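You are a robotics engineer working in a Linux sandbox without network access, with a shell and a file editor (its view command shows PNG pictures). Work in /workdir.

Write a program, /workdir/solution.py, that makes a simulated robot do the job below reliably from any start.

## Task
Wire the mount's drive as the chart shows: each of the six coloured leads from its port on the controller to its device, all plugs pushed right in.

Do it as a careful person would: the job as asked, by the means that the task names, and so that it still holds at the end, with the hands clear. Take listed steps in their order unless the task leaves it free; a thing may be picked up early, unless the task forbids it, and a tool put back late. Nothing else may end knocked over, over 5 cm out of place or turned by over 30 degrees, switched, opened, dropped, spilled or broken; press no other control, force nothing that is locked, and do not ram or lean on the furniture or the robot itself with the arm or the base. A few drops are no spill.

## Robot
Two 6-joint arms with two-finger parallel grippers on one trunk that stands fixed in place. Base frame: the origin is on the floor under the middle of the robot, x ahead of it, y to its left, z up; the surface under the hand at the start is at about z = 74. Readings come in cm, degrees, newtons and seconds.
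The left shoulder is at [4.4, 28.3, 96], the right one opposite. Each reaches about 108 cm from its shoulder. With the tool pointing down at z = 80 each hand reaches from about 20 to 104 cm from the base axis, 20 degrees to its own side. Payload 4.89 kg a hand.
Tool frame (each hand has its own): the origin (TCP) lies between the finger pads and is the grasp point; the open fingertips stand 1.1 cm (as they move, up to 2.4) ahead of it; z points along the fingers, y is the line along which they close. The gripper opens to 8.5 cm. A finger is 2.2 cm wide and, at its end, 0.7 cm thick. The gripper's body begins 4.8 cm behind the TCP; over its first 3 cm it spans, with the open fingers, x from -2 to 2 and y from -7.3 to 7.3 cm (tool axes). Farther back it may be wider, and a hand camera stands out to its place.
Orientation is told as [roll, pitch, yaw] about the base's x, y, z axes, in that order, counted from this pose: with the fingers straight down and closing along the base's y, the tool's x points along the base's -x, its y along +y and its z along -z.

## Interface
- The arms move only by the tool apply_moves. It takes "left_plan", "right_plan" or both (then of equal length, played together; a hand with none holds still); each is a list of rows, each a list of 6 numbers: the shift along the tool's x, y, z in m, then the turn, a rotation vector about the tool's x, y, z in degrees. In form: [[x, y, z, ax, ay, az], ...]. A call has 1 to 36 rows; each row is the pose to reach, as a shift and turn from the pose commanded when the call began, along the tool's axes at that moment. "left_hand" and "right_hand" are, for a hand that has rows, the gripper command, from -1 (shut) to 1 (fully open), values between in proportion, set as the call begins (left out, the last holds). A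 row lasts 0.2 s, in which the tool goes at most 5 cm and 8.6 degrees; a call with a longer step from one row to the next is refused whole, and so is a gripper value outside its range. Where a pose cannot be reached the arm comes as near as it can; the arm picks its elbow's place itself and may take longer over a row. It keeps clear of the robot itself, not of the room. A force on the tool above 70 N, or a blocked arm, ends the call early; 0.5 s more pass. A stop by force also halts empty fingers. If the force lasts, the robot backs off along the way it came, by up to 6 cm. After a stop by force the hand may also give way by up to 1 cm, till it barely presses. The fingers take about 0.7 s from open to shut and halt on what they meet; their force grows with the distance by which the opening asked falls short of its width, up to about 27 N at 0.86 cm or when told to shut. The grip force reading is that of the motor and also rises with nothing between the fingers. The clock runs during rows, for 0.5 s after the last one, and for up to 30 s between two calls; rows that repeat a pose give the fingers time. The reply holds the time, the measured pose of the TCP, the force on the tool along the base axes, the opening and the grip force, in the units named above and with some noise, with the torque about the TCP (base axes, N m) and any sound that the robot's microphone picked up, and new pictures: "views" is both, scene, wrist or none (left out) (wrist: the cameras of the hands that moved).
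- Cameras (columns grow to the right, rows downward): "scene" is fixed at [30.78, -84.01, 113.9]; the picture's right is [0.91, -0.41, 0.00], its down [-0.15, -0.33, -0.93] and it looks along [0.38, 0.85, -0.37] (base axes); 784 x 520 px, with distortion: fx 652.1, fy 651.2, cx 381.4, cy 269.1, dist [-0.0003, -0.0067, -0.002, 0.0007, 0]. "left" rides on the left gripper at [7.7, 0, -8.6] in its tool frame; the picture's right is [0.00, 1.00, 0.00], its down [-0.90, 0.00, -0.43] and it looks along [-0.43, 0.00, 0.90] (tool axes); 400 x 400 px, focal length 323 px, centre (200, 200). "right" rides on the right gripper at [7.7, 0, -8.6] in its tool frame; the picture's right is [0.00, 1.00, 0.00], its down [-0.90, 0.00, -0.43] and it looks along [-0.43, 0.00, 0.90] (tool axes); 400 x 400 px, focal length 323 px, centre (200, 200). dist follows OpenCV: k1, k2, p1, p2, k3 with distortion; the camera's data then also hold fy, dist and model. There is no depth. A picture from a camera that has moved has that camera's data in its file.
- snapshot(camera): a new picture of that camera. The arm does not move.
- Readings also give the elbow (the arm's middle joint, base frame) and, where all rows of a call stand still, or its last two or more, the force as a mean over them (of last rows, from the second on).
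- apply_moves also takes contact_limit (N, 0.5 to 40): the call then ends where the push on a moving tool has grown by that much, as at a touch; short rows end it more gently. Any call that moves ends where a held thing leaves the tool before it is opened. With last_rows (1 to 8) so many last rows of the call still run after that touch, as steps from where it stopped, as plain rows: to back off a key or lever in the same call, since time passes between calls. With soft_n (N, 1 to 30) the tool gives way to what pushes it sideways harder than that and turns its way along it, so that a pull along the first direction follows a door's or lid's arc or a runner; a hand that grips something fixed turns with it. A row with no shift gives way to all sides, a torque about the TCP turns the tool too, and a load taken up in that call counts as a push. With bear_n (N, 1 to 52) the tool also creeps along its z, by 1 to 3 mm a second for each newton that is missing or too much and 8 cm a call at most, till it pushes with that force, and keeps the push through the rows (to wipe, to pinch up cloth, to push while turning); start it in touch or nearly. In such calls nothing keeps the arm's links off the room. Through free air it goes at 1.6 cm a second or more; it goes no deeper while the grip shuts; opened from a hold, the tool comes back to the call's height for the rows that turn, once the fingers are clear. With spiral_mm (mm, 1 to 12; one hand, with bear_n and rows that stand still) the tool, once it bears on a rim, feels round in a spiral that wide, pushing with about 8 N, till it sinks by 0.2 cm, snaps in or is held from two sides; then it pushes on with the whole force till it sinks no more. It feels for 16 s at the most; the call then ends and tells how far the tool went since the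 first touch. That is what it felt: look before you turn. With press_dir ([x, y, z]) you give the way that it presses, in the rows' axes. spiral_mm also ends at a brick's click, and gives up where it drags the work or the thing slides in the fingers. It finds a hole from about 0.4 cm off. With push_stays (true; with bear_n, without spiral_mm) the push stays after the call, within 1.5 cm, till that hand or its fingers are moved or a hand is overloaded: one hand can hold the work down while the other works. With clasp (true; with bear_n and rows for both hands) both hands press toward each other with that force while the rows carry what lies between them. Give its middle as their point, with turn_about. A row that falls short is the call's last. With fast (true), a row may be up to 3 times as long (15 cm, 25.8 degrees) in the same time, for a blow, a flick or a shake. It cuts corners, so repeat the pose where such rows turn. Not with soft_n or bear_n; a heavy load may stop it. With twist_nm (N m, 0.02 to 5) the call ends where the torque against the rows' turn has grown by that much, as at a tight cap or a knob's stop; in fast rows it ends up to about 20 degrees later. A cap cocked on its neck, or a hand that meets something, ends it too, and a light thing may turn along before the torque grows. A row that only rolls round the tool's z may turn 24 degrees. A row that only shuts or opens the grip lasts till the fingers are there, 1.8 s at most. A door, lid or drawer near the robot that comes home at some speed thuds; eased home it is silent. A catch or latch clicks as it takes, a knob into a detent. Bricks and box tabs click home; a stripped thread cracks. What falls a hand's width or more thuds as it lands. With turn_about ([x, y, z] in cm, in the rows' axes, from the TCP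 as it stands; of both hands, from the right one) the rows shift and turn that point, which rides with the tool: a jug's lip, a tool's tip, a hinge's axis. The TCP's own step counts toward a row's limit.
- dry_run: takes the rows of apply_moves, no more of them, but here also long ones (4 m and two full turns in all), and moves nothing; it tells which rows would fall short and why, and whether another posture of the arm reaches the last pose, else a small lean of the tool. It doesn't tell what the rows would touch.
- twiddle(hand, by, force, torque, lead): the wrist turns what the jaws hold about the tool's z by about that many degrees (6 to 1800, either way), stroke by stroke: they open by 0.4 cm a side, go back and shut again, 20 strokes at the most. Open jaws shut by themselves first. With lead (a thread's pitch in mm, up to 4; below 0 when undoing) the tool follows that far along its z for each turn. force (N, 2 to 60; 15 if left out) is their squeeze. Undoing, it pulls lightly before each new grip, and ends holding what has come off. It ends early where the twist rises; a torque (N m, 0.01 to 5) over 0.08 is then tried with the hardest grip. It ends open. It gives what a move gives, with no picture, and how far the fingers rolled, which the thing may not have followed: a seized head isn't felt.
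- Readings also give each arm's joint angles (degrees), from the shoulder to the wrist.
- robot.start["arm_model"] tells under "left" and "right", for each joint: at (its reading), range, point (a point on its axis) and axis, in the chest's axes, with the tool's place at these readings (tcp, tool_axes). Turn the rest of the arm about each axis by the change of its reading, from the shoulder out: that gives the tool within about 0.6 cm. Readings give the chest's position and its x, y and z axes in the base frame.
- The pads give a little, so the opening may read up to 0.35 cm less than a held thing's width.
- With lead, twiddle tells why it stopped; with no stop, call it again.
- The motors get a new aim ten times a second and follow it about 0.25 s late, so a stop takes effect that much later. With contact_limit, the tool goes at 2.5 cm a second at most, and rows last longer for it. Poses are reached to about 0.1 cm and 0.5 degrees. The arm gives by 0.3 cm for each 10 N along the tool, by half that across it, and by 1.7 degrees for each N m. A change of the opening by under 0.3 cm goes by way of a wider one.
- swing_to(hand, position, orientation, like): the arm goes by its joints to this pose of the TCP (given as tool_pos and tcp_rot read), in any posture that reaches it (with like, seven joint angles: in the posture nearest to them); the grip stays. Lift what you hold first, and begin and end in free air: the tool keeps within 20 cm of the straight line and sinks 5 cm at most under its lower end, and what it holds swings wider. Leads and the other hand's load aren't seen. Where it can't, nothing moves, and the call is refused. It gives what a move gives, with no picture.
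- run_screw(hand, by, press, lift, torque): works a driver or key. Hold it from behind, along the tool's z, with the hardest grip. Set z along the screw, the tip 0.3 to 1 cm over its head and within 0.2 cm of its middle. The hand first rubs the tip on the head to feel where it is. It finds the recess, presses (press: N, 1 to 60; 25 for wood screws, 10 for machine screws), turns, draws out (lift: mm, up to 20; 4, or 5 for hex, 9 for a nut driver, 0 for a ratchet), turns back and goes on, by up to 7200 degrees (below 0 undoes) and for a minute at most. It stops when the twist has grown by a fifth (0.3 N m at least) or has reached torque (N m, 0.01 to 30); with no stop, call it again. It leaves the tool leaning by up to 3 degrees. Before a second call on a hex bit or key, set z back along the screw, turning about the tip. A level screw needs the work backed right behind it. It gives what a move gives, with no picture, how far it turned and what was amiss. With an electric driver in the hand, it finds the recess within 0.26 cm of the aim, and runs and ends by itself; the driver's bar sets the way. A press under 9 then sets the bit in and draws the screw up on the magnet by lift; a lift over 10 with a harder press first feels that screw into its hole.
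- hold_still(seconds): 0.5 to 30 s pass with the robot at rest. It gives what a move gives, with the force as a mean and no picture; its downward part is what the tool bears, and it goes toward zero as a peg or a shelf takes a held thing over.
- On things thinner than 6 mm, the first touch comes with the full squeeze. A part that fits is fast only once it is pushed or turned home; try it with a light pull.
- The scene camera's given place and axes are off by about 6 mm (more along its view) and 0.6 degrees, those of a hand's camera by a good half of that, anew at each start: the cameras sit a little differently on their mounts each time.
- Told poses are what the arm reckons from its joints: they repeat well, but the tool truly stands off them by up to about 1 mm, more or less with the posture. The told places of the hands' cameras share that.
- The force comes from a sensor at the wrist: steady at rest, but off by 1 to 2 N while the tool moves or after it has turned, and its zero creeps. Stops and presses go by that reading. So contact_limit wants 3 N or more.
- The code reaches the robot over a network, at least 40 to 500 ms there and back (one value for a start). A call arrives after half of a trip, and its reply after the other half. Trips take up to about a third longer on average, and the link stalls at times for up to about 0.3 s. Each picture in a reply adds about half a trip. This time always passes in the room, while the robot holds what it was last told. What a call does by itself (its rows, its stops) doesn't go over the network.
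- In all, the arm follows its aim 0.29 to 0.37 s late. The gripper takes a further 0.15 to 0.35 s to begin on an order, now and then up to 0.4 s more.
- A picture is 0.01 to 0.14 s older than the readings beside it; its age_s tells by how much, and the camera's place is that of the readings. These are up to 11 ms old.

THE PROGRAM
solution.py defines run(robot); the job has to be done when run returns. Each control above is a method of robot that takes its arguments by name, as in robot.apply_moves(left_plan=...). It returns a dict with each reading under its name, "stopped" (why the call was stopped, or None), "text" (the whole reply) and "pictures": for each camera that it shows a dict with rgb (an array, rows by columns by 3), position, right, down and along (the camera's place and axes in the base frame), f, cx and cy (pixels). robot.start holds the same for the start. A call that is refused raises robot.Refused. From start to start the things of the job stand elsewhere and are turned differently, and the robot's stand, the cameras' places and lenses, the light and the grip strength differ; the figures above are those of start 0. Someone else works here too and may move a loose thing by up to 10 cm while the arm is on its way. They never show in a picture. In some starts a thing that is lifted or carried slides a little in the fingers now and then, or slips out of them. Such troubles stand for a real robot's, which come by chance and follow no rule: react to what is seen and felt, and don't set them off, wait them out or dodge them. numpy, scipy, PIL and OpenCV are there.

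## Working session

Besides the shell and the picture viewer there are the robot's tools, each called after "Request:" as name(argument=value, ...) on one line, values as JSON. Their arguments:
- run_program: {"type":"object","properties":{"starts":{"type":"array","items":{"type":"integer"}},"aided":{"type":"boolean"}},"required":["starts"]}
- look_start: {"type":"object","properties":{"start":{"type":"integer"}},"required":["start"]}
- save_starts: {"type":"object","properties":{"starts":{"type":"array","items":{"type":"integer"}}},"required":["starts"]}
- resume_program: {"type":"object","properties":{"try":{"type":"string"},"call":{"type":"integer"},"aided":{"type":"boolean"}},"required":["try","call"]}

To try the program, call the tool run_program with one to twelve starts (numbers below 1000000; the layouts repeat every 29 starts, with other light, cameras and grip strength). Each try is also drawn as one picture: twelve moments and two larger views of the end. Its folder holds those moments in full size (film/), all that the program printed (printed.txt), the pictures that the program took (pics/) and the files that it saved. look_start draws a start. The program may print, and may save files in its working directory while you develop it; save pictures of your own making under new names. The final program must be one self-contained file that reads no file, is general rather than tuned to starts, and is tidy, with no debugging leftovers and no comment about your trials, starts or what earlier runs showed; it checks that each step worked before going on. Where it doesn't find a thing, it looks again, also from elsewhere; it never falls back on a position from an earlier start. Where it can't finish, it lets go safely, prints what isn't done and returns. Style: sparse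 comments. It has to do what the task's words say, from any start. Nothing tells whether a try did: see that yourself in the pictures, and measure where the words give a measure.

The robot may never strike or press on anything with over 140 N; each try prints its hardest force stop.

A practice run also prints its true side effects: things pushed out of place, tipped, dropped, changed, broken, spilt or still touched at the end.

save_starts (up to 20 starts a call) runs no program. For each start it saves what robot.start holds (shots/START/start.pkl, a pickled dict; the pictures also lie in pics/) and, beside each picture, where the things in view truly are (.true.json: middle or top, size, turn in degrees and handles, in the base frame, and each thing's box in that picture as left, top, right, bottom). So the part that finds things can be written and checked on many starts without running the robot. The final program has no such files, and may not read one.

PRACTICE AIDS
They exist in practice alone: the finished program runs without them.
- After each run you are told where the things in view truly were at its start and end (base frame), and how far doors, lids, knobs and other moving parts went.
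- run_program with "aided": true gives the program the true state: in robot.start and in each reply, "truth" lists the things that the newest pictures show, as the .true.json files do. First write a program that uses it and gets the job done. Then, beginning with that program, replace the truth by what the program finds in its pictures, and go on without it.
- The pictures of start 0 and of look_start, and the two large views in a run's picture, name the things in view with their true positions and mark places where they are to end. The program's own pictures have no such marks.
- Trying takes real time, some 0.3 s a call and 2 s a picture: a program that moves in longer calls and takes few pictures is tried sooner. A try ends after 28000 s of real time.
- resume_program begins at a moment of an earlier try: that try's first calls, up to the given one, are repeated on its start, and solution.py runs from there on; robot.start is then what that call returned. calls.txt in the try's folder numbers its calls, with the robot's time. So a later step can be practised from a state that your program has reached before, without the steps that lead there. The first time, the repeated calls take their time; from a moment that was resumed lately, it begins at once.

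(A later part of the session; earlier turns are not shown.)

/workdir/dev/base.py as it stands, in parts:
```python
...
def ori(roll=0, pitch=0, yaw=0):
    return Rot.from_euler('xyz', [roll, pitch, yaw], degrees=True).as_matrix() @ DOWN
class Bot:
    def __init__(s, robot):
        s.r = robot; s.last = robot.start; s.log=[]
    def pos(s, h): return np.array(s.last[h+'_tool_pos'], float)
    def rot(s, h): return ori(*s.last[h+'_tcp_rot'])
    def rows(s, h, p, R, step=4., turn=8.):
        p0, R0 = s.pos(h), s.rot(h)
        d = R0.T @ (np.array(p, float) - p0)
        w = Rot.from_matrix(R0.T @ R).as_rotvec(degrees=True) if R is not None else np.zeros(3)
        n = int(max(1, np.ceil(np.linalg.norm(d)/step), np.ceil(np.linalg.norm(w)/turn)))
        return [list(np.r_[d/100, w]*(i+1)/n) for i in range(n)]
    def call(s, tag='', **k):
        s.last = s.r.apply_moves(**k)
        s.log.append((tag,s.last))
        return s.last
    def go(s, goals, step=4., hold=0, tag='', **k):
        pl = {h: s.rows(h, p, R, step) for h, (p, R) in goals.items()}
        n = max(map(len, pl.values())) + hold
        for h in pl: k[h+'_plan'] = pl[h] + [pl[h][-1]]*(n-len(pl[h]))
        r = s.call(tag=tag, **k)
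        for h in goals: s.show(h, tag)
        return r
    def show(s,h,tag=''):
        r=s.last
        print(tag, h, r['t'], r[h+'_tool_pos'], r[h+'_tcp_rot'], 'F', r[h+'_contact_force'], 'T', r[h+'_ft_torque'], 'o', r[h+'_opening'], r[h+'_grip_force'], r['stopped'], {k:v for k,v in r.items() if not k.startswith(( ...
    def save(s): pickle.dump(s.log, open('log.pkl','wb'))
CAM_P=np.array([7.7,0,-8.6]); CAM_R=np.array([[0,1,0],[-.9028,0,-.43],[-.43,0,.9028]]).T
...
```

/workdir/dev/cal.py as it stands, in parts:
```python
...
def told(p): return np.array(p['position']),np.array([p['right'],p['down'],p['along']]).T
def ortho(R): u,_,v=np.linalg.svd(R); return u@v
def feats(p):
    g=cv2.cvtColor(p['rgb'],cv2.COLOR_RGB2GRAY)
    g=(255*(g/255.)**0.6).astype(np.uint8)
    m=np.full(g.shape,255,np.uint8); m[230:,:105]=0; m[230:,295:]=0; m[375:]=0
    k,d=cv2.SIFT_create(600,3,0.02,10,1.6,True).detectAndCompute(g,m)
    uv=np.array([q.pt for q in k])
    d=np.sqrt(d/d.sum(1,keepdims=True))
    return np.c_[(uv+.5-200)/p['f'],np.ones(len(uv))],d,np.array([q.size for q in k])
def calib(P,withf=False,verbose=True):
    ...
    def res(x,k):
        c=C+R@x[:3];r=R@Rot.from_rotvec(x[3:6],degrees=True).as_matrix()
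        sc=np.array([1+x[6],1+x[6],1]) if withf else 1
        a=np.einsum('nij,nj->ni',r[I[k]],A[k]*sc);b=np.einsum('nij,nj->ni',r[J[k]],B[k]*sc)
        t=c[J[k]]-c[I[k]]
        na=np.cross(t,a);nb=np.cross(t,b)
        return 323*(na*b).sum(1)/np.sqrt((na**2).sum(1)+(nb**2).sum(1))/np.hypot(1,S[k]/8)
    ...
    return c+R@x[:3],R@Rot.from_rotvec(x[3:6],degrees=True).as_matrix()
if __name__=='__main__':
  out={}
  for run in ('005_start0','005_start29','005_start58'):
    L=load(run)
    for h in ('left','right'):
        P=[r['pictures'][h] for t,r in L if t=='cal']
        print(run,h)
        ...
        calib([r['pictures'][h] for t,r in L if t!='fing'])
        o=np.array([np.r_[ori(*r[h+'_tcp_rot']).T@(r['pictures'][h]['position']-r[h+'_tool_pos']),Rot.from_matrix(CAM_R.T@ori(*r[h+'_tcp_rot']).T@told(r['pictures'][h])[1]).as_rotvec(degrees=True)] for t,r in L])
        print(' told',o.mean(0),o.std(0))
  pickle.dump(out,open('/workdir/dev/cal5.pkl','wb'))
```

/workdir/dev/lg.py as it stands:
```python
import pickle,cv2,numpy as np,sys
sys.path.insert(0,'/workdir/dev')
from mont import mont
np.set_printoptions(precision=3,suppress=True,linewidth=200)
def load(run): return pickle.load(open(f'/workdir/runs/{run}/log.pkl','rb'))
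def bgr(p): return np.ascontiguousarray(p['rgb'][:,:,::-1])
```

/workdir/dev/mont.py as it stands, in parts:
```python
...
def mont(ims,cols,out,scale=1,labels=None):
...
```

View /workdir/v/a.png

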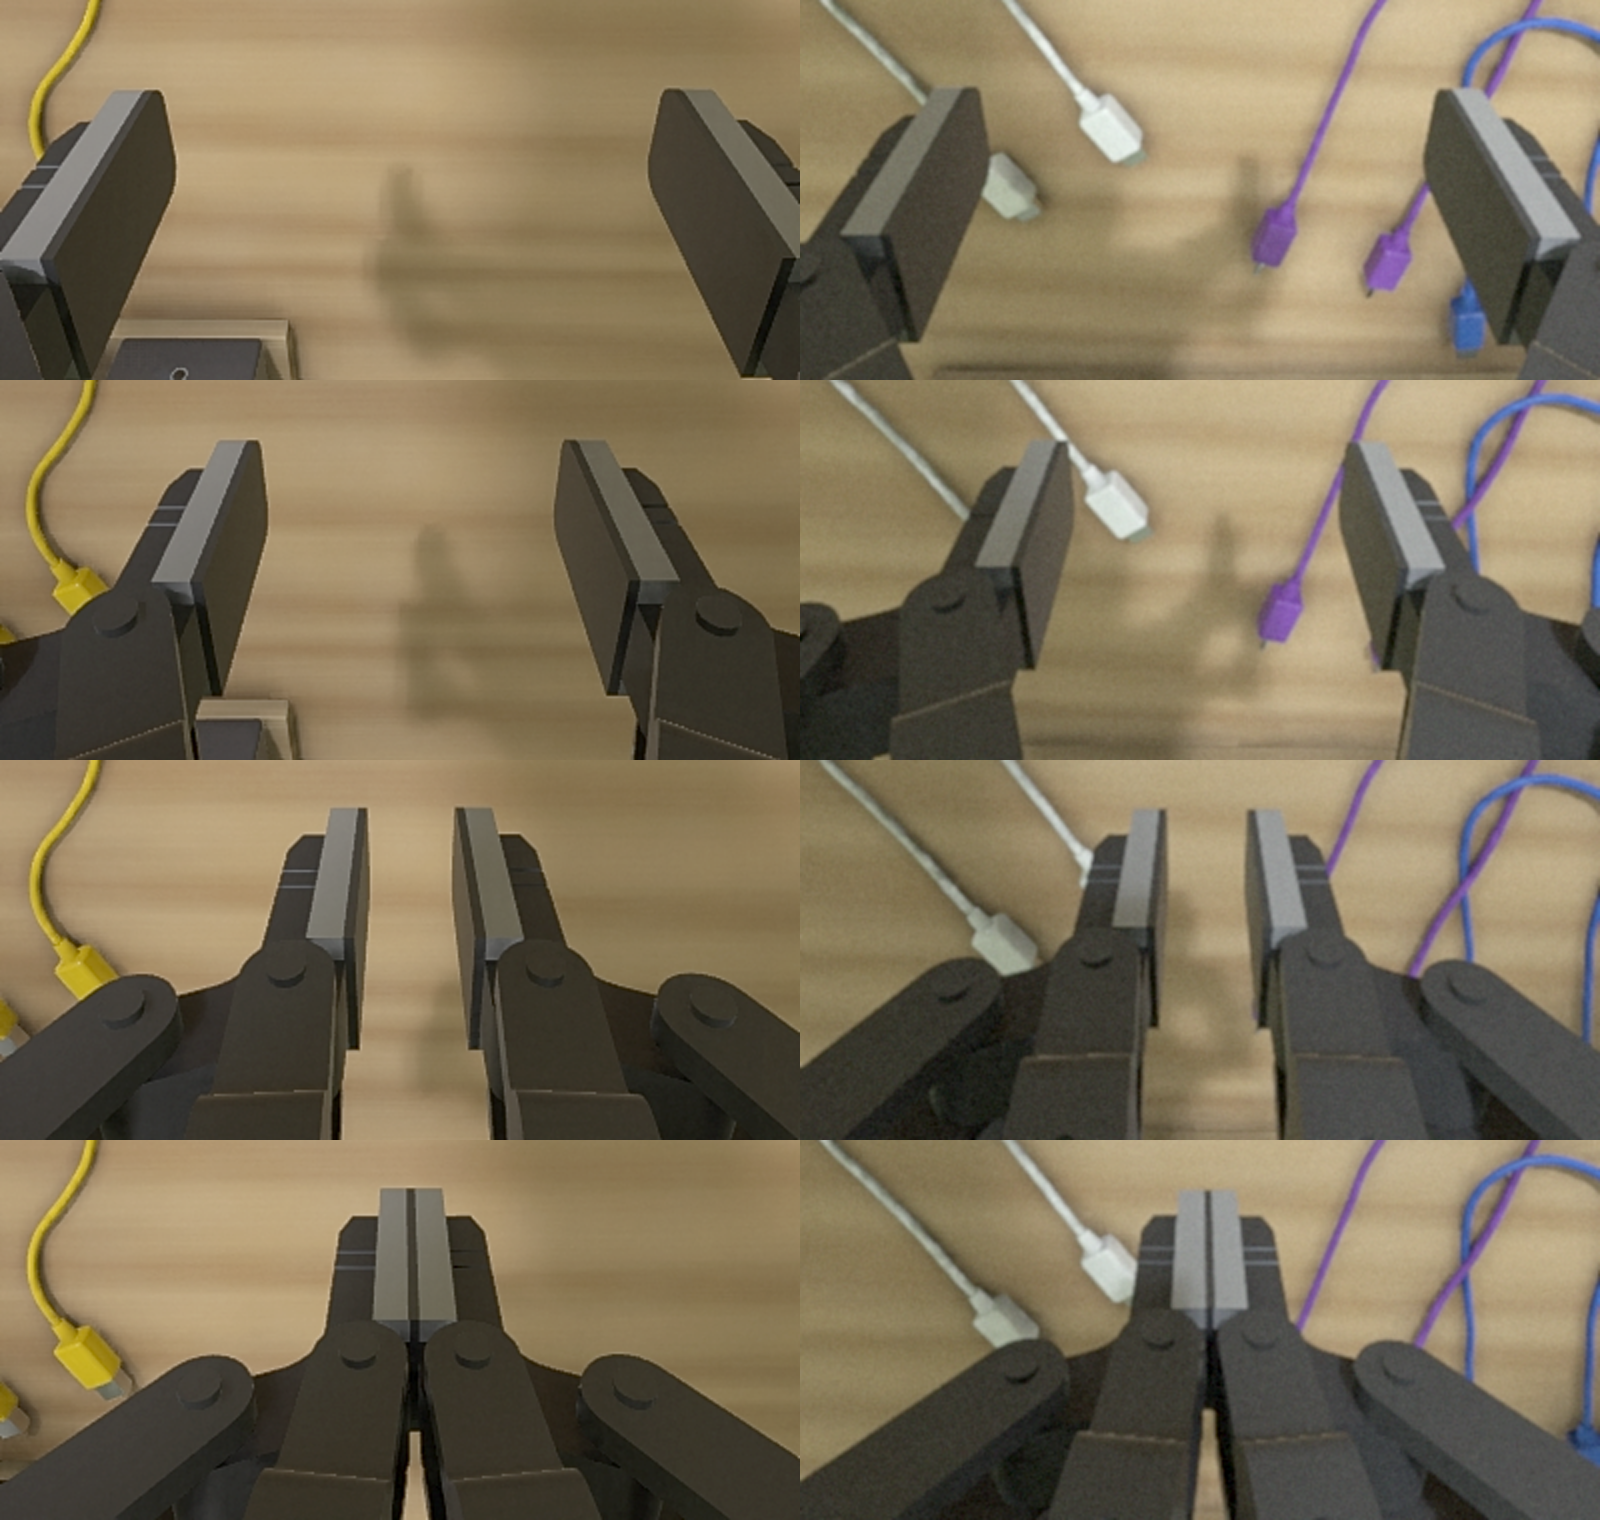

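```bash
cd /workdir; cat > dev/cal2.py <<'E'
from cal import *
from scipy.ndimage import map_coordinates, gaussian_filter1d
def project(X,c,R,f=323.3):
    Y=(X-c)@R
    return Y[...,:2]/Y[...,2:]*f+199.5
def edge_offsets(img,uv,n,reach,sig=1.0):
    t=np.arange(-reach-3,reach+3.01,.25)
    q=uv[:,None]+t[None,:,None]*n[:,None]
    v=map_coordinates(img,[q[...,1],q[...,0]],order=1,mode='nearest')
    g=gaussian_filter1d(v,4*sig,axis=1,order=1)*4
    k=g[:,12:-12].argmax(1)+12;i=np.arange(len(k))
    a,b,c=g[i,k-1],g[i,k],g[i,k+1]
    return t[k]+.25*np.clip((a-c)/(2*(a-2*b+c)-1e-9),-1,1),b
def pad_model(o,tip=1.1,nose=0.10,w=1.1):
    X=[];D=[];O=[];K=[]
    for s in(-1,1):
        y=s*o/2
        for z in np.linspace(tip-3.2,tip-.6,14):X.append([-w,y,z]);D.append([0,0,1]);O.append([-1,0,0]);K.append(0)
        for x in np.linspace(-.6,.6,8):X.append([x,y,tip]);D.append([1,0,0]);O.append([0,0,1]);K.append(1)
        for d in np.linspace(.15,.5,6):X.append([w-nose,y+s*d,tip-nose]);D.append([0,1,0]);O.append([1,0,1]);K.append(2)
    return [np.array(a,float) for a in (X,D,O,K)]
def pad_obs(img,o,c,R):
    X,D,O,K=pad_model(o)
    for reach in (22,8,3):
        uv=project(X,c,R);d=project(X+D*.01,c,R)-uv
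        n=np.c_[d[:,1],-d[:,0]];n/=np.linalg.norm(n,axis=1)[:,None]
        n*=np.sign((n*(project(X+O*.01,c,R)-uv)).sum(1))[:,None]
        t,_=edge_offsets(img,uv,n,reach);q=uv+n*t[:,None]
        r=least_squares(lambda c:((project(X,c,R)-q)*n).sum(1),c,loss='soft_l1',f_scale=.3);c=r.x
    return q,n,c,r.fun
def toolpose(r,h,c0,R0):
    c,R=told(r['pictures'][h]);Rt=ortho(R)@R0.T
    return c-Rt@c0,Rt
def tracks(P,poses,gate=3):
    F=[feats(p) for p in P]
    off=np.cumsum([0]+[len(f[0]) for f in F]);E=[]
    for i,j in itertools.combinations(range(len(P)),2):
        s=F[i][1]@F[j][1].T
        a=np.arange(len(s));b=s.argmax(1)
        u=F[i][0]@poses[i][1].T;v=F[j][0][b]@poses[j][1].T;t=poses[j][0]-poses[i][0]
        na=np.cross(t,u);nb=np.cross(t,v)
        e=323*(na*v).sum(1)/np.sqrt((na**2).sum(1)+(nb**2).sum(1))
        ok=(s.argmax(0)[b]==a)&(s[a,b]>0.95)&(abs(e)<gate)
        E.append(np.c_[a[ok]+off[i],b[ok]+off[j]])
    E=np.vstack(E)
    from scipy.sparse import coo_matrix
    from scipy.sparse.csgraph import connected_components
    n,lab=connected_components(coo_matrix((np.ones(len(E)),E.T),(off[-1],)*2),directed=False)
    view=np.repeat(np.arange(len(P)),np.diff(off));ray=np.vstack([f[0] for f in F]);S=np.concatenate([f[2] for f in F])
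    k=(np.bincount(lab)[lab]>=4)&(S<14)
    return np.unique(lab[k],return_inverse=True)[1],view[k],ray[k]
def tri(lab,c,d,w):
    d=d/np.linalg.norm(d,axis=1)[:,None]
    M=(np.eye(3)-d[:,:,None]*d[:,None])*w[:,None,None]
    A=np.zeros((lab.max()+1,3,3))+np.eye(3)*1e-12;b=np.zeros((lab.max()+1,3))
    np.add.at(A,lab,M);np.add.at(b,lab,np.einsum('nij,nj->ni',M,c))
    return np.linalg.solve(A,b[...,None])[...,0]
def ba(Rs,h,wf,x0=None,pv=False):
    P=[r['pictures'][h] for r in Rs]
    TR=np.array([ori(*r[h+'_tcp_rot']) for r in Rs]);TP=np.array([r[h+'_tool_pos'] for r in Rs])
    if pv:
        c0=np.mean([TR[i].T@(told(p)[0]-TP[i]) for i,p in enumerate(P)],0);R0=ortho(sum(TR[i].T@told(p)[1] for i,p in enumerate(P)))
        TP,TR=map(np.array,zip(*[toolpose(r,h,c0,R0) for r in Rs]))
    img=np.mean([p['rgb'][...,0] for p in P],0)
    o=Rs[0][h+'_opening']
    q,n,c,fr=pad_obs(img,o,CAM_P,CAM_R);X=pad_model(o)[0]
    lab,view,ray=tracks(P,[(TP[i]+TR[i]@c,TR[i]@CAM_R) for i in range(len(P))])
    w=np.ones(len(lab))
    def rp(x):
        Rc=CAM_R@Rot.from_rotvec(x[3:6],degrees=True).as_matrix()
        C=(TP+TR@x[:3])[view];R=(TR@Rc)[view]
        Y=tri(lab,C,np.einsum('nij,nj->ni',R,ray),w)[lab]-C
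        Y=np.einsum('nji,nj->ni',R,Y)
        return 323*(Y[:,:2]/Y[:,2:]-ray[:,:2]),((project(X,x[:3],Rc)-q)*n).sum(1)
    def res(x):
        a,b=rp(x);return np.r_[(a*np.sqrt(w)[:,None]).ravel(),b*wf]
    x=np.r_[c,0,0,0]
    for sc in (6,3,1.5,1,.7):
        for _ in range(3): w=1/(1+(rp(x)[0]**2).sum(1)/sc**2)**2
        x=least_squares(res,x,max_nfev=4).x
    a,b=rp(x)
    print(' n',len(lab),'med',np.median(np.hypot(*a.T)).round(2),'x',x,'pad',np.array([b[i:j].mean() for i,j in((0,7),(7,14),(14,22),(22,28),(28,35),(35,42),(42,50),(50,56))]).round(1))
    return x
if __name__=='__main__':
  out={}
  for run in ('005_start0','005_start29','005_start58'):
    L=load(run)
    for h in ('left','right'):
        Rs=[r for t,r in L if t=='cal']
        print(run,h)
        ba(Rs,h,0);ba(Rs,h,0,pv=True);out[run,h]=ba(Rs,h,10);ba(Rs[:7],h,10);ba(Rs[7:],h,10);ba([r for t,r in L if t in('front','top')],h,10)
  pickle.dump(out,open('/workdir/dev/cal5.pkl','wb'))
E
cd dev; python3 cal2.py
```

```text
005_start0 left
 n 1218 med 0.25 x [ 7.352 -0.168 -8.186  0.064 -0.202  0.424] pad [2.6 2.3 2.3 2.1 0.6 0.6 1.6 3.8]
 n 1222 med 0.19 x [ 7.299 -0.032 -8.066  0.019 -0.239  0.041] pad [-3.6 -3.1 -3.   2.5  5.   4.3  3.9  2.4]
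 n 1218 med 1.25 x [ 7.179 -0.21  -8.083  0.88  -0.01   0.074] pad [ 0.4  0.6 -0.7  0.6  0.4  0.7 -0.8  0.9]
 n 359 med 2.31 x [ 6.976 -0.231 -8.289  2.37   0.078  0.038] pad [-0.   0.7 -0.4  0.4 -0.1  0.9 -0.5  0.5]
 n 275 med 1.84 x [ 7.06  -0.247 -8.213  1.67   0.129 -0.05 ] pad [ 0.   0.4 -0.3  0.3 -0.   0.7 -0.4  0.4]
 n 39 med 146.31 x [ 7.042 -0.478 -8.213  1.694  1.025 -0.61 ] pad [ 0.   0.   0.  -0.  -0.1  1.  -0.6  0.7]
005_start0 right
 n 1649 med 0.29 x [ 7.782  0.249 -9.558 -0.099  0.05  -0.082] pad [2.1 1.8 1.7 2.9 1.3 1.1 1.8 1.9]
 n 1640 med 0.24 x [ 7.724  0.06  -9.358 -0.159  0.212 -0.649] pad [ 3.7  3.2  2.9  2.8 -2.1 -2.1 -3.3 -0.4]
 n 1649 med 0.73 x [ 7.646  0.327 -9.355  0.223 -0.235  0.007] pad [ 0.6  0.7 -1.   1.1  0.4  0.2 -0.4  0.3]
 n 581 med 3.7 x [ 7.172  0.238 -9.781  3.321  0.039 -0.348] pad [-0.1  1.  -0.6  0.6 -0.   0.8 -0.5  0.4]
 n 168 med 3.21 x [ 7.299  0.509 -9.684  2.381 -0.887  0.372] pad [-0.1  0.9 -0.6  0.6  0.1  0.  -0.  -0. ]
 n 97 med 164.09 x [ 7.352  0.68  -9.621  1.862 -1.565  0.67 ] pad [-0.2  1.1 -0.6  0.7 -0.  -0.   0.1 -0.1]
005_start29 left
 n 1403 med 0.22 x [ 7.679  0.123 -8.909 -0.287  0.107  0.078] pad [1.7 1.6 0.4 0.6 0.9 0.8 0.1 1.5]
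 n 1406 med 0.2 x [ 7.547  0.204 -8.765 -0.272  0.155  0.112] pad [-2.6 -2.3 -3.7  1.2  1.6  1.5  0.9  2.4]
 n 1403 med 0.57 x [ 7.574  0.092 -8.868  0.077  0.219 -0.139] pad [ 0.4  0.6 -0.7  0.7  0.5  0.6 -0.8  0.8]
 n 431 med 2.34 x [ 7.299  0.059 -9.134  1.909  0.363 -0.156] pad [-0.   0.7 -0.4  0.4 -0.   0.7 -0.5  0.5]
 n 255 med 2.99 x [ 7.264 -0.029 -9.169  2.157  0.682 -0.387] pad [-0.   0.5 -0.3  0.3 -0.1  0.8 -0.5  0.5]
 n 48 med 96.26 x [ 7.448 -0.107 -9.014  0.773  0.968 -0.557] pad [ 0.   0.   0.  -0.  -0.1  0.5 -0.3  0.3]
005_start29 right
 n 1489 med 0.3 x [ 7.913 -0.03  -8.996  0.393 -0.207 -0.294] pad [0.6 0.6 1.6 4.7 1.5 1.1 1.5 3. ]
 n 1491 med 0.24 x [ 7.878 -0.11  -8.839  0.327 -0.225 -0.047] pad [ 3.2  2.9  2.4  2.9 -2.4 -2.2 -2.6  2.3]
 n 1489 med 1.03 x [ 7.826  0.032 -8.836  0.828 -0.373  0.081] pad [ 0.6  0.7 -1.   0.9  0.6  0.5 -0.8  0.7]
 n 480 med 2.95 x [ 7.449  0.084 -9.213  3.349 -0.573  0.17 ] pad [-0.1  1.  -0.6  0.5 -0.   0.7 -0.4  0.4]
 n 145 med 1.72 x [ 7.381 -0.083 -9.278  3.85   0.069 -0.148] pad [-0.1  0.9 -0.5  0.5 -0.   0.5 -0.3  0.3]
 n 144 med 11.92 x [ 7.705 -0.023 -8.991  1.408 -0.186 -0.064] pad [ 0.   0.3 -0.2  0.2 -0.   0.3 -0.2  0.2]
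005_start58 left
 n 1756 med 0.26 x [ 7.541 -0.292 -9.184 -0.396 -0.022 -0.017] pad [2.3 2.  2.  2.3 2.1 1.8 2.3 3. ]
 n 1762 med 0.21 x [ 7.415 -0.229 -8.957 -0.384  0.079 -0.127] pad [-2.  -1.9 -2.6  2.   2.9  2.6  2.1  2.2]
 n 1756 med 0.54 x [ 7.378 -0.313 -8.951 -0.037  0.053 -0.146] pad [ 0.6  0.6 -0.8  0.8  0.6  0.6 -0.9  1. ]
 n 529 med 3.25 x [ 6.979 -0.285 -9.311  2.603 -0.051 -0.092] pad [-0.   0.8 -0.5  0.5 -0.1  0.9 -0.5  0.5]
 n 340 med 3.07 x [ 7.023 -0.341 -9.29   2.326  0.154 -0.232] pad [ 0.   0.6 -0.4  0.4 -0.1  0.9 -0.5  0.5]
 n 138 med 43.42 x [ 7.175 -0.475 -9.157  1.103  0.643 -0.546] pad [ 0.   0.2 -0.1  0.1 -0.1  0.7 -0.4  0.4]
005_start58 right
 n 1529 med 0.24 x [ 7.833 -0.195 -8.697 -0.122  0.138 -0.43 ] pad [-0.4 -0.2 -1.9  1.3 -0.   0.1 -2.4 -0.3]
 n 1534 med 0.22 x [ 7.953 -0.242 -9.109  0.034  0.184 -0.303] pad [2.9 2.7 3.2 3.8 0.4 0.6 1.1 2.9]
 n 1529 med 0.61 x [ 7.85  -0.127 -8.854  0.19  -0.051 -0.095] pad [ 0.6  0.7 -0.9  0.9  0.5  0.6 -0.8  0.7]
 n 503 med 2.98 x [ 7.454 -0.122 -9.238  2.856 -0.096 -0.141] pad [-0.   0.9 -0.6  0.5 -0.   0.9 -0.5  0.5]
 n 195 med 1.48 x [ 7.557 -0.039 -9.167  2.143 -0.361  0.073] pad [-0.1  0.9 -0.5  0.5 -0.   0.5 -0.3  0.3]
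 n 140 med 5.34 x [ 7.497 -0.034 -9.213  2.539 -0.405  0.074] pad [-0.1  0.9 -0.5  0.5 -0.   0.6 -0.4  0.3]
```

```bash
cd /workdir/dev; cat > t.py <<'E'
from cal2 import *
for run in ('005_start0','005_start29','005_start58'):
    L=load(run)
    for h in ('left','right'):
        A=[];b=[];e=[]
        for t,r in L:
            c,R=told(r['pictures'][h]);Rt=ortho(R)@ortho(CAM_R).T
            A.append(np.c_[Rt,np.eye(3)]);b.append(c-r[h+'_tool_pos']);e.append(Rot.from_matrix(Rt.T@ori(*r[h+'_tcp_rot'])).as_rotvec(degrees=True))
        A=np.vstack(A);b=np.concatenate(b)
        x=np.linalg.lstsq(A,b,rcond=None)[0]
        print(run,h,x,(A@x-b).reshape(-1,3).std(0),np.mean(e,0),np.std(e,0))
E
python3 t.py
```

```text
005_start0 left [ 7.653  0.01  -8.618  0.026  0.113 -0.031] [0.013 0.016 0.015] [-0.017  0.058  0.059] [0.045 0.032 0.027]
005_start0 right [ 7.669  0.009 -8.613 -0.054 -0.124  0.034] [0.015 0.02  0.017] [-0.01   0.053  0.059] [0.048 0.042 0.025]
005_start29 left [ 7.694  0.003 -8.607  0.048  0.086 -0.008] [0.015 0.012 0.018] [ 0.008  0.049 -0.044] [0.03  0.03  0.027]
005_start29 right [ 7.672 -0.003 -8.61  -0.043 -0.096  0.025] [0.012 0.015 0.013] [ 0.004  0.026 -0.032] [0.028 0.028 0.03 ]
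005_start58 left [ 7.81   0.002 -8.522  0.042  0.087 -0.003] [0.017 0.014 0.016] [ 0.049 -0.002  0.056] [0.035 0.047 0.029]
005_start58 right [ 7.691  0.001 -8.611 -0.049 -0.053  0.015] [0.019 0.013 0.017] [0.051 0.009 0.047] [0.038 0.036 0.034]
```

```bash
cd /workdir/dev; cat > t.py <<'E'
import cal2
from cal2 import *
CR=ortho(CAM_R)
def tipz(o): return np.sqrt(5.75**2-(o/2-.55)**2)-3.3
pm=cal2.pad_model
cal2.pad_model=lambda o:pm(o,tipz(o))
D=[]
for run in ('005_start0','005_start29','005_start58'):
    L=load(run)
    for h in ('left','right'):
        Rs=[r for t,r in L if t=='cal'];P=[r['pictures'][h] for r in Rs]
        TR=np.array([ortho(told(p)[1])@CR.T for p in P]);TP=np.array([r[h+'_tool_pos'] for r in Rs])
        TP2=np.array([told(p)[0] for p in P])-TR@[7.68,0,-8.61]
        o=Rs[0][h+'_opening']
        q,n,c,fr=pad_obs(np.mean([p['rgb'][...,0] for p in P],0),o,CAM_P,CR)
        obs=[(o,q,n)]
        for t,r in L:
            if t=='fing' and 2<r[h+'_opening']:
                obs.append((r[h+'_opening'],)+pad_obs(r['pictures'][h]['rgb'][...,0].astype(float),r[h+'_opening'],c,CR)[:2])
        lab,view,ray=tracks(P,[(TP[i]+TR[i]@c,TR[i]@CR) for i in range(len(P))])
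        D.append(dict(TR=TR,TP=(TP,TP2),obs=obs,lab=lab,view=view,ray=ray,c=c,w=np.ones(len(lab))))
def rp(d,x,m):
    Rc=CR@Rot.from_rotvec(x[3:6],degrees=True).as_matrix()
    C=(d['TP'][m]+d['TR']@x[:3])[d['view']];R=(d['TR']@Rc)[d['view']]
    Y=tri(d['lab'],C,np.einsum('nij,nj->ni',R,d['ray']),d['w'])[d['lab']]-C
    Y=np.einsum('nji,nj->ni',R,Y)
    return 323*(Y[:,:2]/Y[:,2:]-d['ray'][:,:2])
def pr(d,x,k):
    Rc=CR@Rot.from_rotvec(x[3:6],degrees=True).as_matrix()
    return np.concatenate([((project(pm(o+2*k[0],tipz(o),k[1],k[2])[0],x[:3],Rc)-q)*n).sum(1) for o,q,n in d['obs']])
for m in (1,0):
  for d in D:
    x=np.r_[d['c'],0,0,0];d['w'][:]=1
    for sc in (6,3,1.5,1,.7):
        for _ in range(3): d['w']=1/(1+(rp(d,x,m)**2).sum(1)/sc**2)**2
        x=least_squares(lambda x:(rp(d,x,m)*np.sqrt(d['w'])[:,None]).ravel(),x,max_nfev=4).x
    d['x']=x;print(m,x,np.median(np.hypot(*rp(d,x,m).T)))
o=least_squares(lambda z:np.concatenate([pr(d,np.r_[z[3+3*i:6+3*i],d['x'][3:]],z[:3]) for i,d in enumerate(D)]),np.r_[0,.1,1.1,np.concatenate([d['c'] for d in D])],loss='cauchy',f_scale=.3)
print(o.x[:3],np.median(abs(o.fun)));print(o.x[3:].reshape(-1,3)-[d['x'][:3] for d in D])
f=o.fun.reshape(6,4,56)
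for k in range(4):print(np.array([np.median(f[:,k,i:j]) for i,j in((0,7),(7,14),(14,22),(22,28),(28,35),(35,42),(42,50),(50,56))]).round(2))
pickle.dump([np.r_[o.x[3+3*i:6+3*i],d['x'][3:]] for i,d in enumerate(D)],open('cal5.pkl','wb'))
E
python3 t.py
```

```text
1 [ 7.332 -0.134 -8.102  0.072 -0.251  0.104] 0.1929197910639525
1 [ 7.697  0.161 -9.313 -0.117  0.193 -0.574] 0.23926149401128116
1 [ 7.555  0.124 -8.795 -0.222  0.168  0.075] 0.19703272507723366
1 [ 7.85  -0.035 -8.807  0.361 -0.201 -0.091] 0.24413429943791704
1 [ 7.322 -0.288 -9.061 -0.386 -0.004 -0.107] 0.20838124157937266
1 [ 7.901 -0.189 -9.08   0.032  0.134 -0.286] 0.2188415028341088
0 [ 7.321 -0.143 -8.128  0.066 -0.232  0.234] 0.18946255260718936
0 [ 7.799  0.213 -9.556 -0.115  0.112 -0.394] 0.20438672528187185
0 [ 7.578  0.113 -8.825 -0.193  0.164  0.096] 0.1896825536297682
0 [ 7.879 -0.045 -8.956  0.41  -0.185 -0.218] 0.24973477381314266
0 [ 7.457 -0.302 -8.996 -0.382  0.011 -0.11 ] 0.21214437159443505
0 [ 7.86  -0.203 -8.729 -0.131  0.161 -0.312] 0.2185969604269017
[0.011 0.332 1.244] 0.14982599376711697
[[-0.196 -0.008  0.061]
 [-0.256  0.003  0.153]
 [-0.126  0.011 -0.113]
 [-0.167  0.009  0.059]
 [-0.19  -0.    -0.019]
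 [-0.128  0.008 -0.187]]
[ 0.05  0.05  0.    0.61  0.04  0.06 -0.01  0.53]
[-0.01 -0.   -0.05  0.19 -0.08 -0.01 -0.03  0.  ]
[-0.02 -0.04  0.07 -0.56  0.03  0.03  0.03  0.17]
[ 0.02 -0.02  0.1  -0.15 -0.06 -0.05  0.01  0.08]
```

```bash
cd /workdir/dev; cat >> t.py <<'E'
print()
out={}
names=[(run,h) for run in ('005_start0','005_start29','005_start58') for h in ('left','right')]
for nm,d in zip(names,D):
    x=d['x']
    for _ in range(3):
        d['w']=1/(1+(rp(d,x,0)**2).sum(1)/1)**2
        x=least_squares(lambda x:np.r_[(rp(d,x,0)*np.sqrt(d['w'])[:,None]).ravel(),2*pr(d,x,[.01,.125,1.07])[:56]],x,max_nfev=6).x
    print(x,np.median(np.hypot(*rp(d,x,0).T)),np.median(abs(pr(d,x,[.01,.125,1.07]))))
    out[nm]=x
pickle.dump(out,open('cal5.pkl','wb'))
E
python3 t.py | tail -6
cat > rail0.py <<'E'
from cal2 import *
CR=ortho(CAM_R)
cals=pickle.load(open('/workdir/dev/cal5.pkl','rb'))
def cam(r,h,x):
    Rt=ortho(told(r['pictures'][h])[1])@CR.T
    return r[h+'_tool_pos']+Rt@x[:3],Rt@CR@Rot.from_rotvec(x[3:],degrees=True).as_matrix()
def rect(img,c,R,X):
    uv=project(X,c,R).astype(np.float32)
    return cv2.remap(img,uv[...,0],uv[...,1],cv2.INTER_CUBIC),uv
if __name__=='__main__':
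    run='005_start29';L=load(run)
    ys=np.arange(33,-44,-.04);zs=np.arange(81,74,-.04)
    def stack(x):
        X=np.stack(np.broadcast_arrays(x,ys[None],zs[:,None]),-1);S=[]
        for h in('left','right'):
          for t,r in L:
            if t=='front':
                im,uv=rect(bgr(r['pictures'][h]).astype(np.float32),*cam(r,h,cals[run,h]),X)
                im[(abs(uv-200)>195).any(-1)|((uv[...,1]>240)&(abs(uv[...,0]-200)>100))]=np.nan
                S.append(im)
        return np.array(S)
    import warnings;warnings.simplefilter('ignore')
    xs=np.arange(79,81.5,.1);V=[]
    for x in xs:
        m=np.nanmean(stack(x)[...,1],0);g=np.nan_to_num(cv2.Laplacian(cv2.GaussianBlur(m,(0,0),1.5),-1))[40:140]**2
        V.append([g[:,(ys>a-2)&(ys<a+2)].sum() for a in(26.8,18.3,11,0,-6,-12,-22.6,-30.3,-38.5)])
    print(xs[np.argmax(V,0)])
    m=np.nan_to_num(np.nanmean(stack(np.median(xs[np.argmax(V,0)])),0));m=(255*(m.clip(0,255)/255)**.6).astype(np.uint8)
    for y in range(-44,33):
        u=int((33-y)/.04);cv2.line(m,(u,168),(u,175),(0,255,255));
        if y%2==0:cv2.putText(m,str(y),(u-8,165),0,.35,(0,255,255))
    mont([m[:,:980],m[:,945:]],1,'/workdir/v/a.png',1.8)
E
python3 rail0.py
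```

```text
[ 7.304 -0.168 -8.049  0.035 -0.188  0.134] 0.204725058960895 0.16479568514928247
[ 7.712  0.254 -9.402 -0.094  0.033 -0.148] 0.23608583453023724 0.23488235744423558
[ 7.629  0.105 -8.922 -0.205  0.183 -0.075] 0.20610705879052502 0.1417079383576824
[ 7.919 -0.006 -8.849  0.279 -0.243 -0.021] 0.27234436483512703 0.2646475282289068
[ 7.44  -0.308 -8.998 -0.354  0.026 -0.148] 0.21878864857607194 0.16416329436908994
[ 7.903 -0.17  -8.904 -0.069  0.103 -0.199] 0.2379992560272846 0.24136222854289693
[79.5 79.5 79.5 79.5 79.4 79.5 79.5 79.4 79.5]
```

View /workdir/v/a.png

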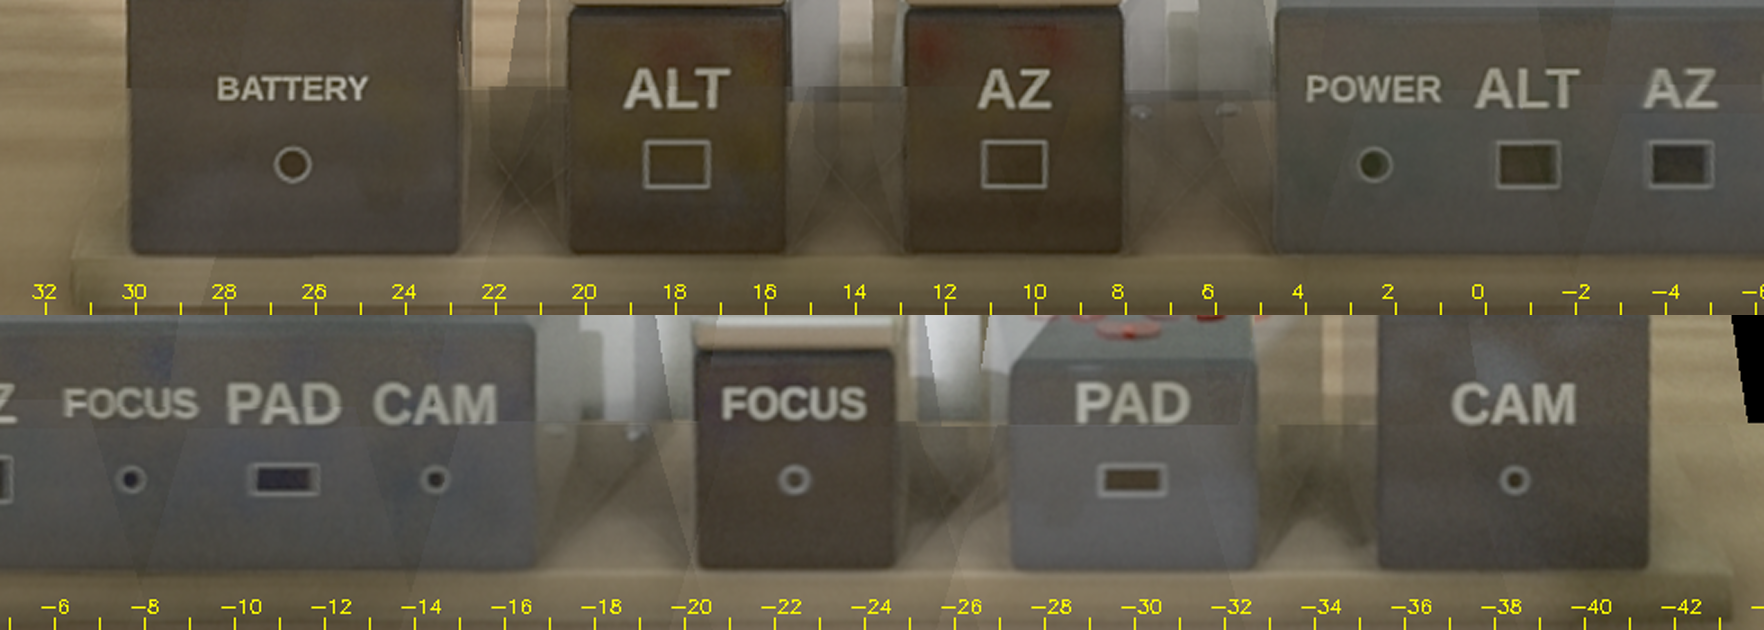

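```bash
cd /workdir; python3 - <<'E'
s=open('dev/base.py').read()
s=s.replace("        print(tag, h, r['t']","        LOG(tag, h, r['t']").replace("class Bot:","def LOG(*a):\n    print(*a,file=open('log.txt','a'))\nclass Bot:").replace("'F', r[h+'_contact_force']","'F', r.get(h+'_mean force',r[h+'_contact_force'])")
open('dev/base.py','w').write(s)
E
cat dev/base.py > solution.py; cat >> solution.py <<'E'
def one(b,h,c,yaw,tip,y,mode,dy=0,dz=0):
    u=np.array([np.cos(np.radians(yaw)),np.sin(np.radians(yaw)),0])
    face=np.array([*c,74.7])+u*((3.8+tip)/2-tip)
    R=ori(0,-12,yaw)
    p=face-u*1.5-R@[0,0,2.1]
    b.go({h:(p+[0,0,5],R)},hold=2,views='wrist',tag='above',**{h+'_hand':-0.3})
    b.go({h:(p,R)},step=1.5,hold=2,views='wrist',tag='down')
    b.call(tag='shut',**{h+'_plan':[[0]*6]*3,h+'_hand':-1},views='wrist');b.show(h,'shut')
    off=b.rot(h).T@(face-b.pos(h));off[1]=0
    b.go({h:(p+[-1,0,4],R)},hold=2,views='both',tag='lift')
    R=ori(0,-12,0)
    S=np.array([79.5,y+dy,77.38+dz])-R@off
    LOG('goal',S)
    b.go({h:(S-[tip+1.2,0,0],R)},hold=2,views='both',tag='pre')
    b.go({h:(S-[tip+.3,0,0],R)},hold=2,views='wrist',tag='pre')
    d=R.T@[1,0,0]
    if mode=='step':
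        for i in range(14):
            b.call(tag='in',**{h+'_plan':[list(d*.002)+[0,0,0]]*3});b.show(h,'in')
            if b.last[h+'_contact_force'][0]<-22:break
    else:
        b.call(tag='in',**{h+'_plan':[[0]*6]*3},bear_n=20,spiral_mm=4,press_dir=list(d));b.show(h,'in');LOG(b.last['text'])
    b.call(tag='done',**{h+'_plan':[[0]*6]*2},views='wrist');b.show(h,'done')
    b.call(tag='open',**{h+'_plan':[list(-d*.002)+[0,0,0]]*4,h+'_hand':-.45},views='wrist');b.show(h,'open')
    b.go({h:(b.pos(h)+[-.3,0,5],R)},hold=2,views='both',tag='up')
def run(robot):
    b=Bot(robot)
    try:
        one(b,'right',(70,-18.1),-14,1.4,-14.5,'step')
        one(b,'left',(74.3,16.7),24,1.3,18,'step')
        one(b,'left',(63.2,8.7),-28,1.0,2.5,'spiral',.15,.1)
        one(b,'right',(74.1,-6.7),11,1.3,-4.3,'spiral',.15,-.1)
        one(b,'right',(64.7,-37.4),33,.9,-30,'step',.1)
    finally: b.save()
E
```

```text
(no output)
```

Request:
run_program(starts=[0], aided=true)

```text
start 0: the program ran to its end; ended at 156 s after 82 calls; force stops 0; side effects: none; picture: runs/006_start0/film.png
truly, at the start (base frame, cm): red lead middle [54.8, 16.8, 74.3]; red plug middle [66.2, 14.4, 74.7], turned -118.0 degrees; red plug middle [63.2, 8.7, 74.7], turned -118.0 degrees; yellow lead middle [62.4, 20.3, 74.3]; yellow plug middle [71.6, 22.5, 74.7], turned -66.0 degrees; yellow plug middle [74.3, 16.7, 74.7], turned -66.0 degrees; blue lead middle [63.0, -11.8, 74.4]; blue plug middle [74.1, -6.7, 74.7], turned -79.0 degrees; blue plug middle [74.5, -13.0, 74.7], turned -82.0 degrees; green lead middle [62.3, 2.8, 74.3]; green plug middle [74.1, 4.7, 74.7], turned -97.0 degrees; green plug middle [73.4, -1.7, 74.7], turned -97.0 degrees; white lead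 middle [53.5, -40.9, 74.3]; white plug middle [61.2, -32.0, 74.7], turned -57.0 degrees; white plug middle [64.7, -37.4, 74.7], turned -57.0 degrees; purple lead middle [58.1, -17.9, 74.4]
truly, at the end (base frame, cm): red lead middle [63.0, 4.3, 75.2]; red plug middle [67.1, 14.5, 74.7], turned -63.0 degrees; red plug middle [78.0, 2.5, 77.5], turned -90.0 degrees; yellow lead middle [64.6, 21.5, 75.1]; yellow plug middle [71.9, 22.5, 74.7], turned -67.0 degrees; yellow plug middle [78.2, 18.0, 77.4], turned -90.0 degrees; blue lead middle [63.5, -9.5, 74.4]; blue plug middle [75.3, -5.5, 74.7], turned -87.0 degrees; blue plug middle [74.6, -13.0, 74.7], turned -85.0 degrees; green lead middle [64.2, 2.9, 74.3]; green plug middle [74.9, 4.7, 74.7], turned -105.0 degrees; green plug middle [76.2, -1.9, 74.7], turned -101.0 degrees; white lead middle [65.7, -36.5, 75.1]; white plug middle [60.7, -26.5, 74.7], turned -8.0 degrees; white plug middle [78.1, -29.9, 77.4], turned -90.0 degrees; purple lead middle [63.6, -14.7, 75.0]
```

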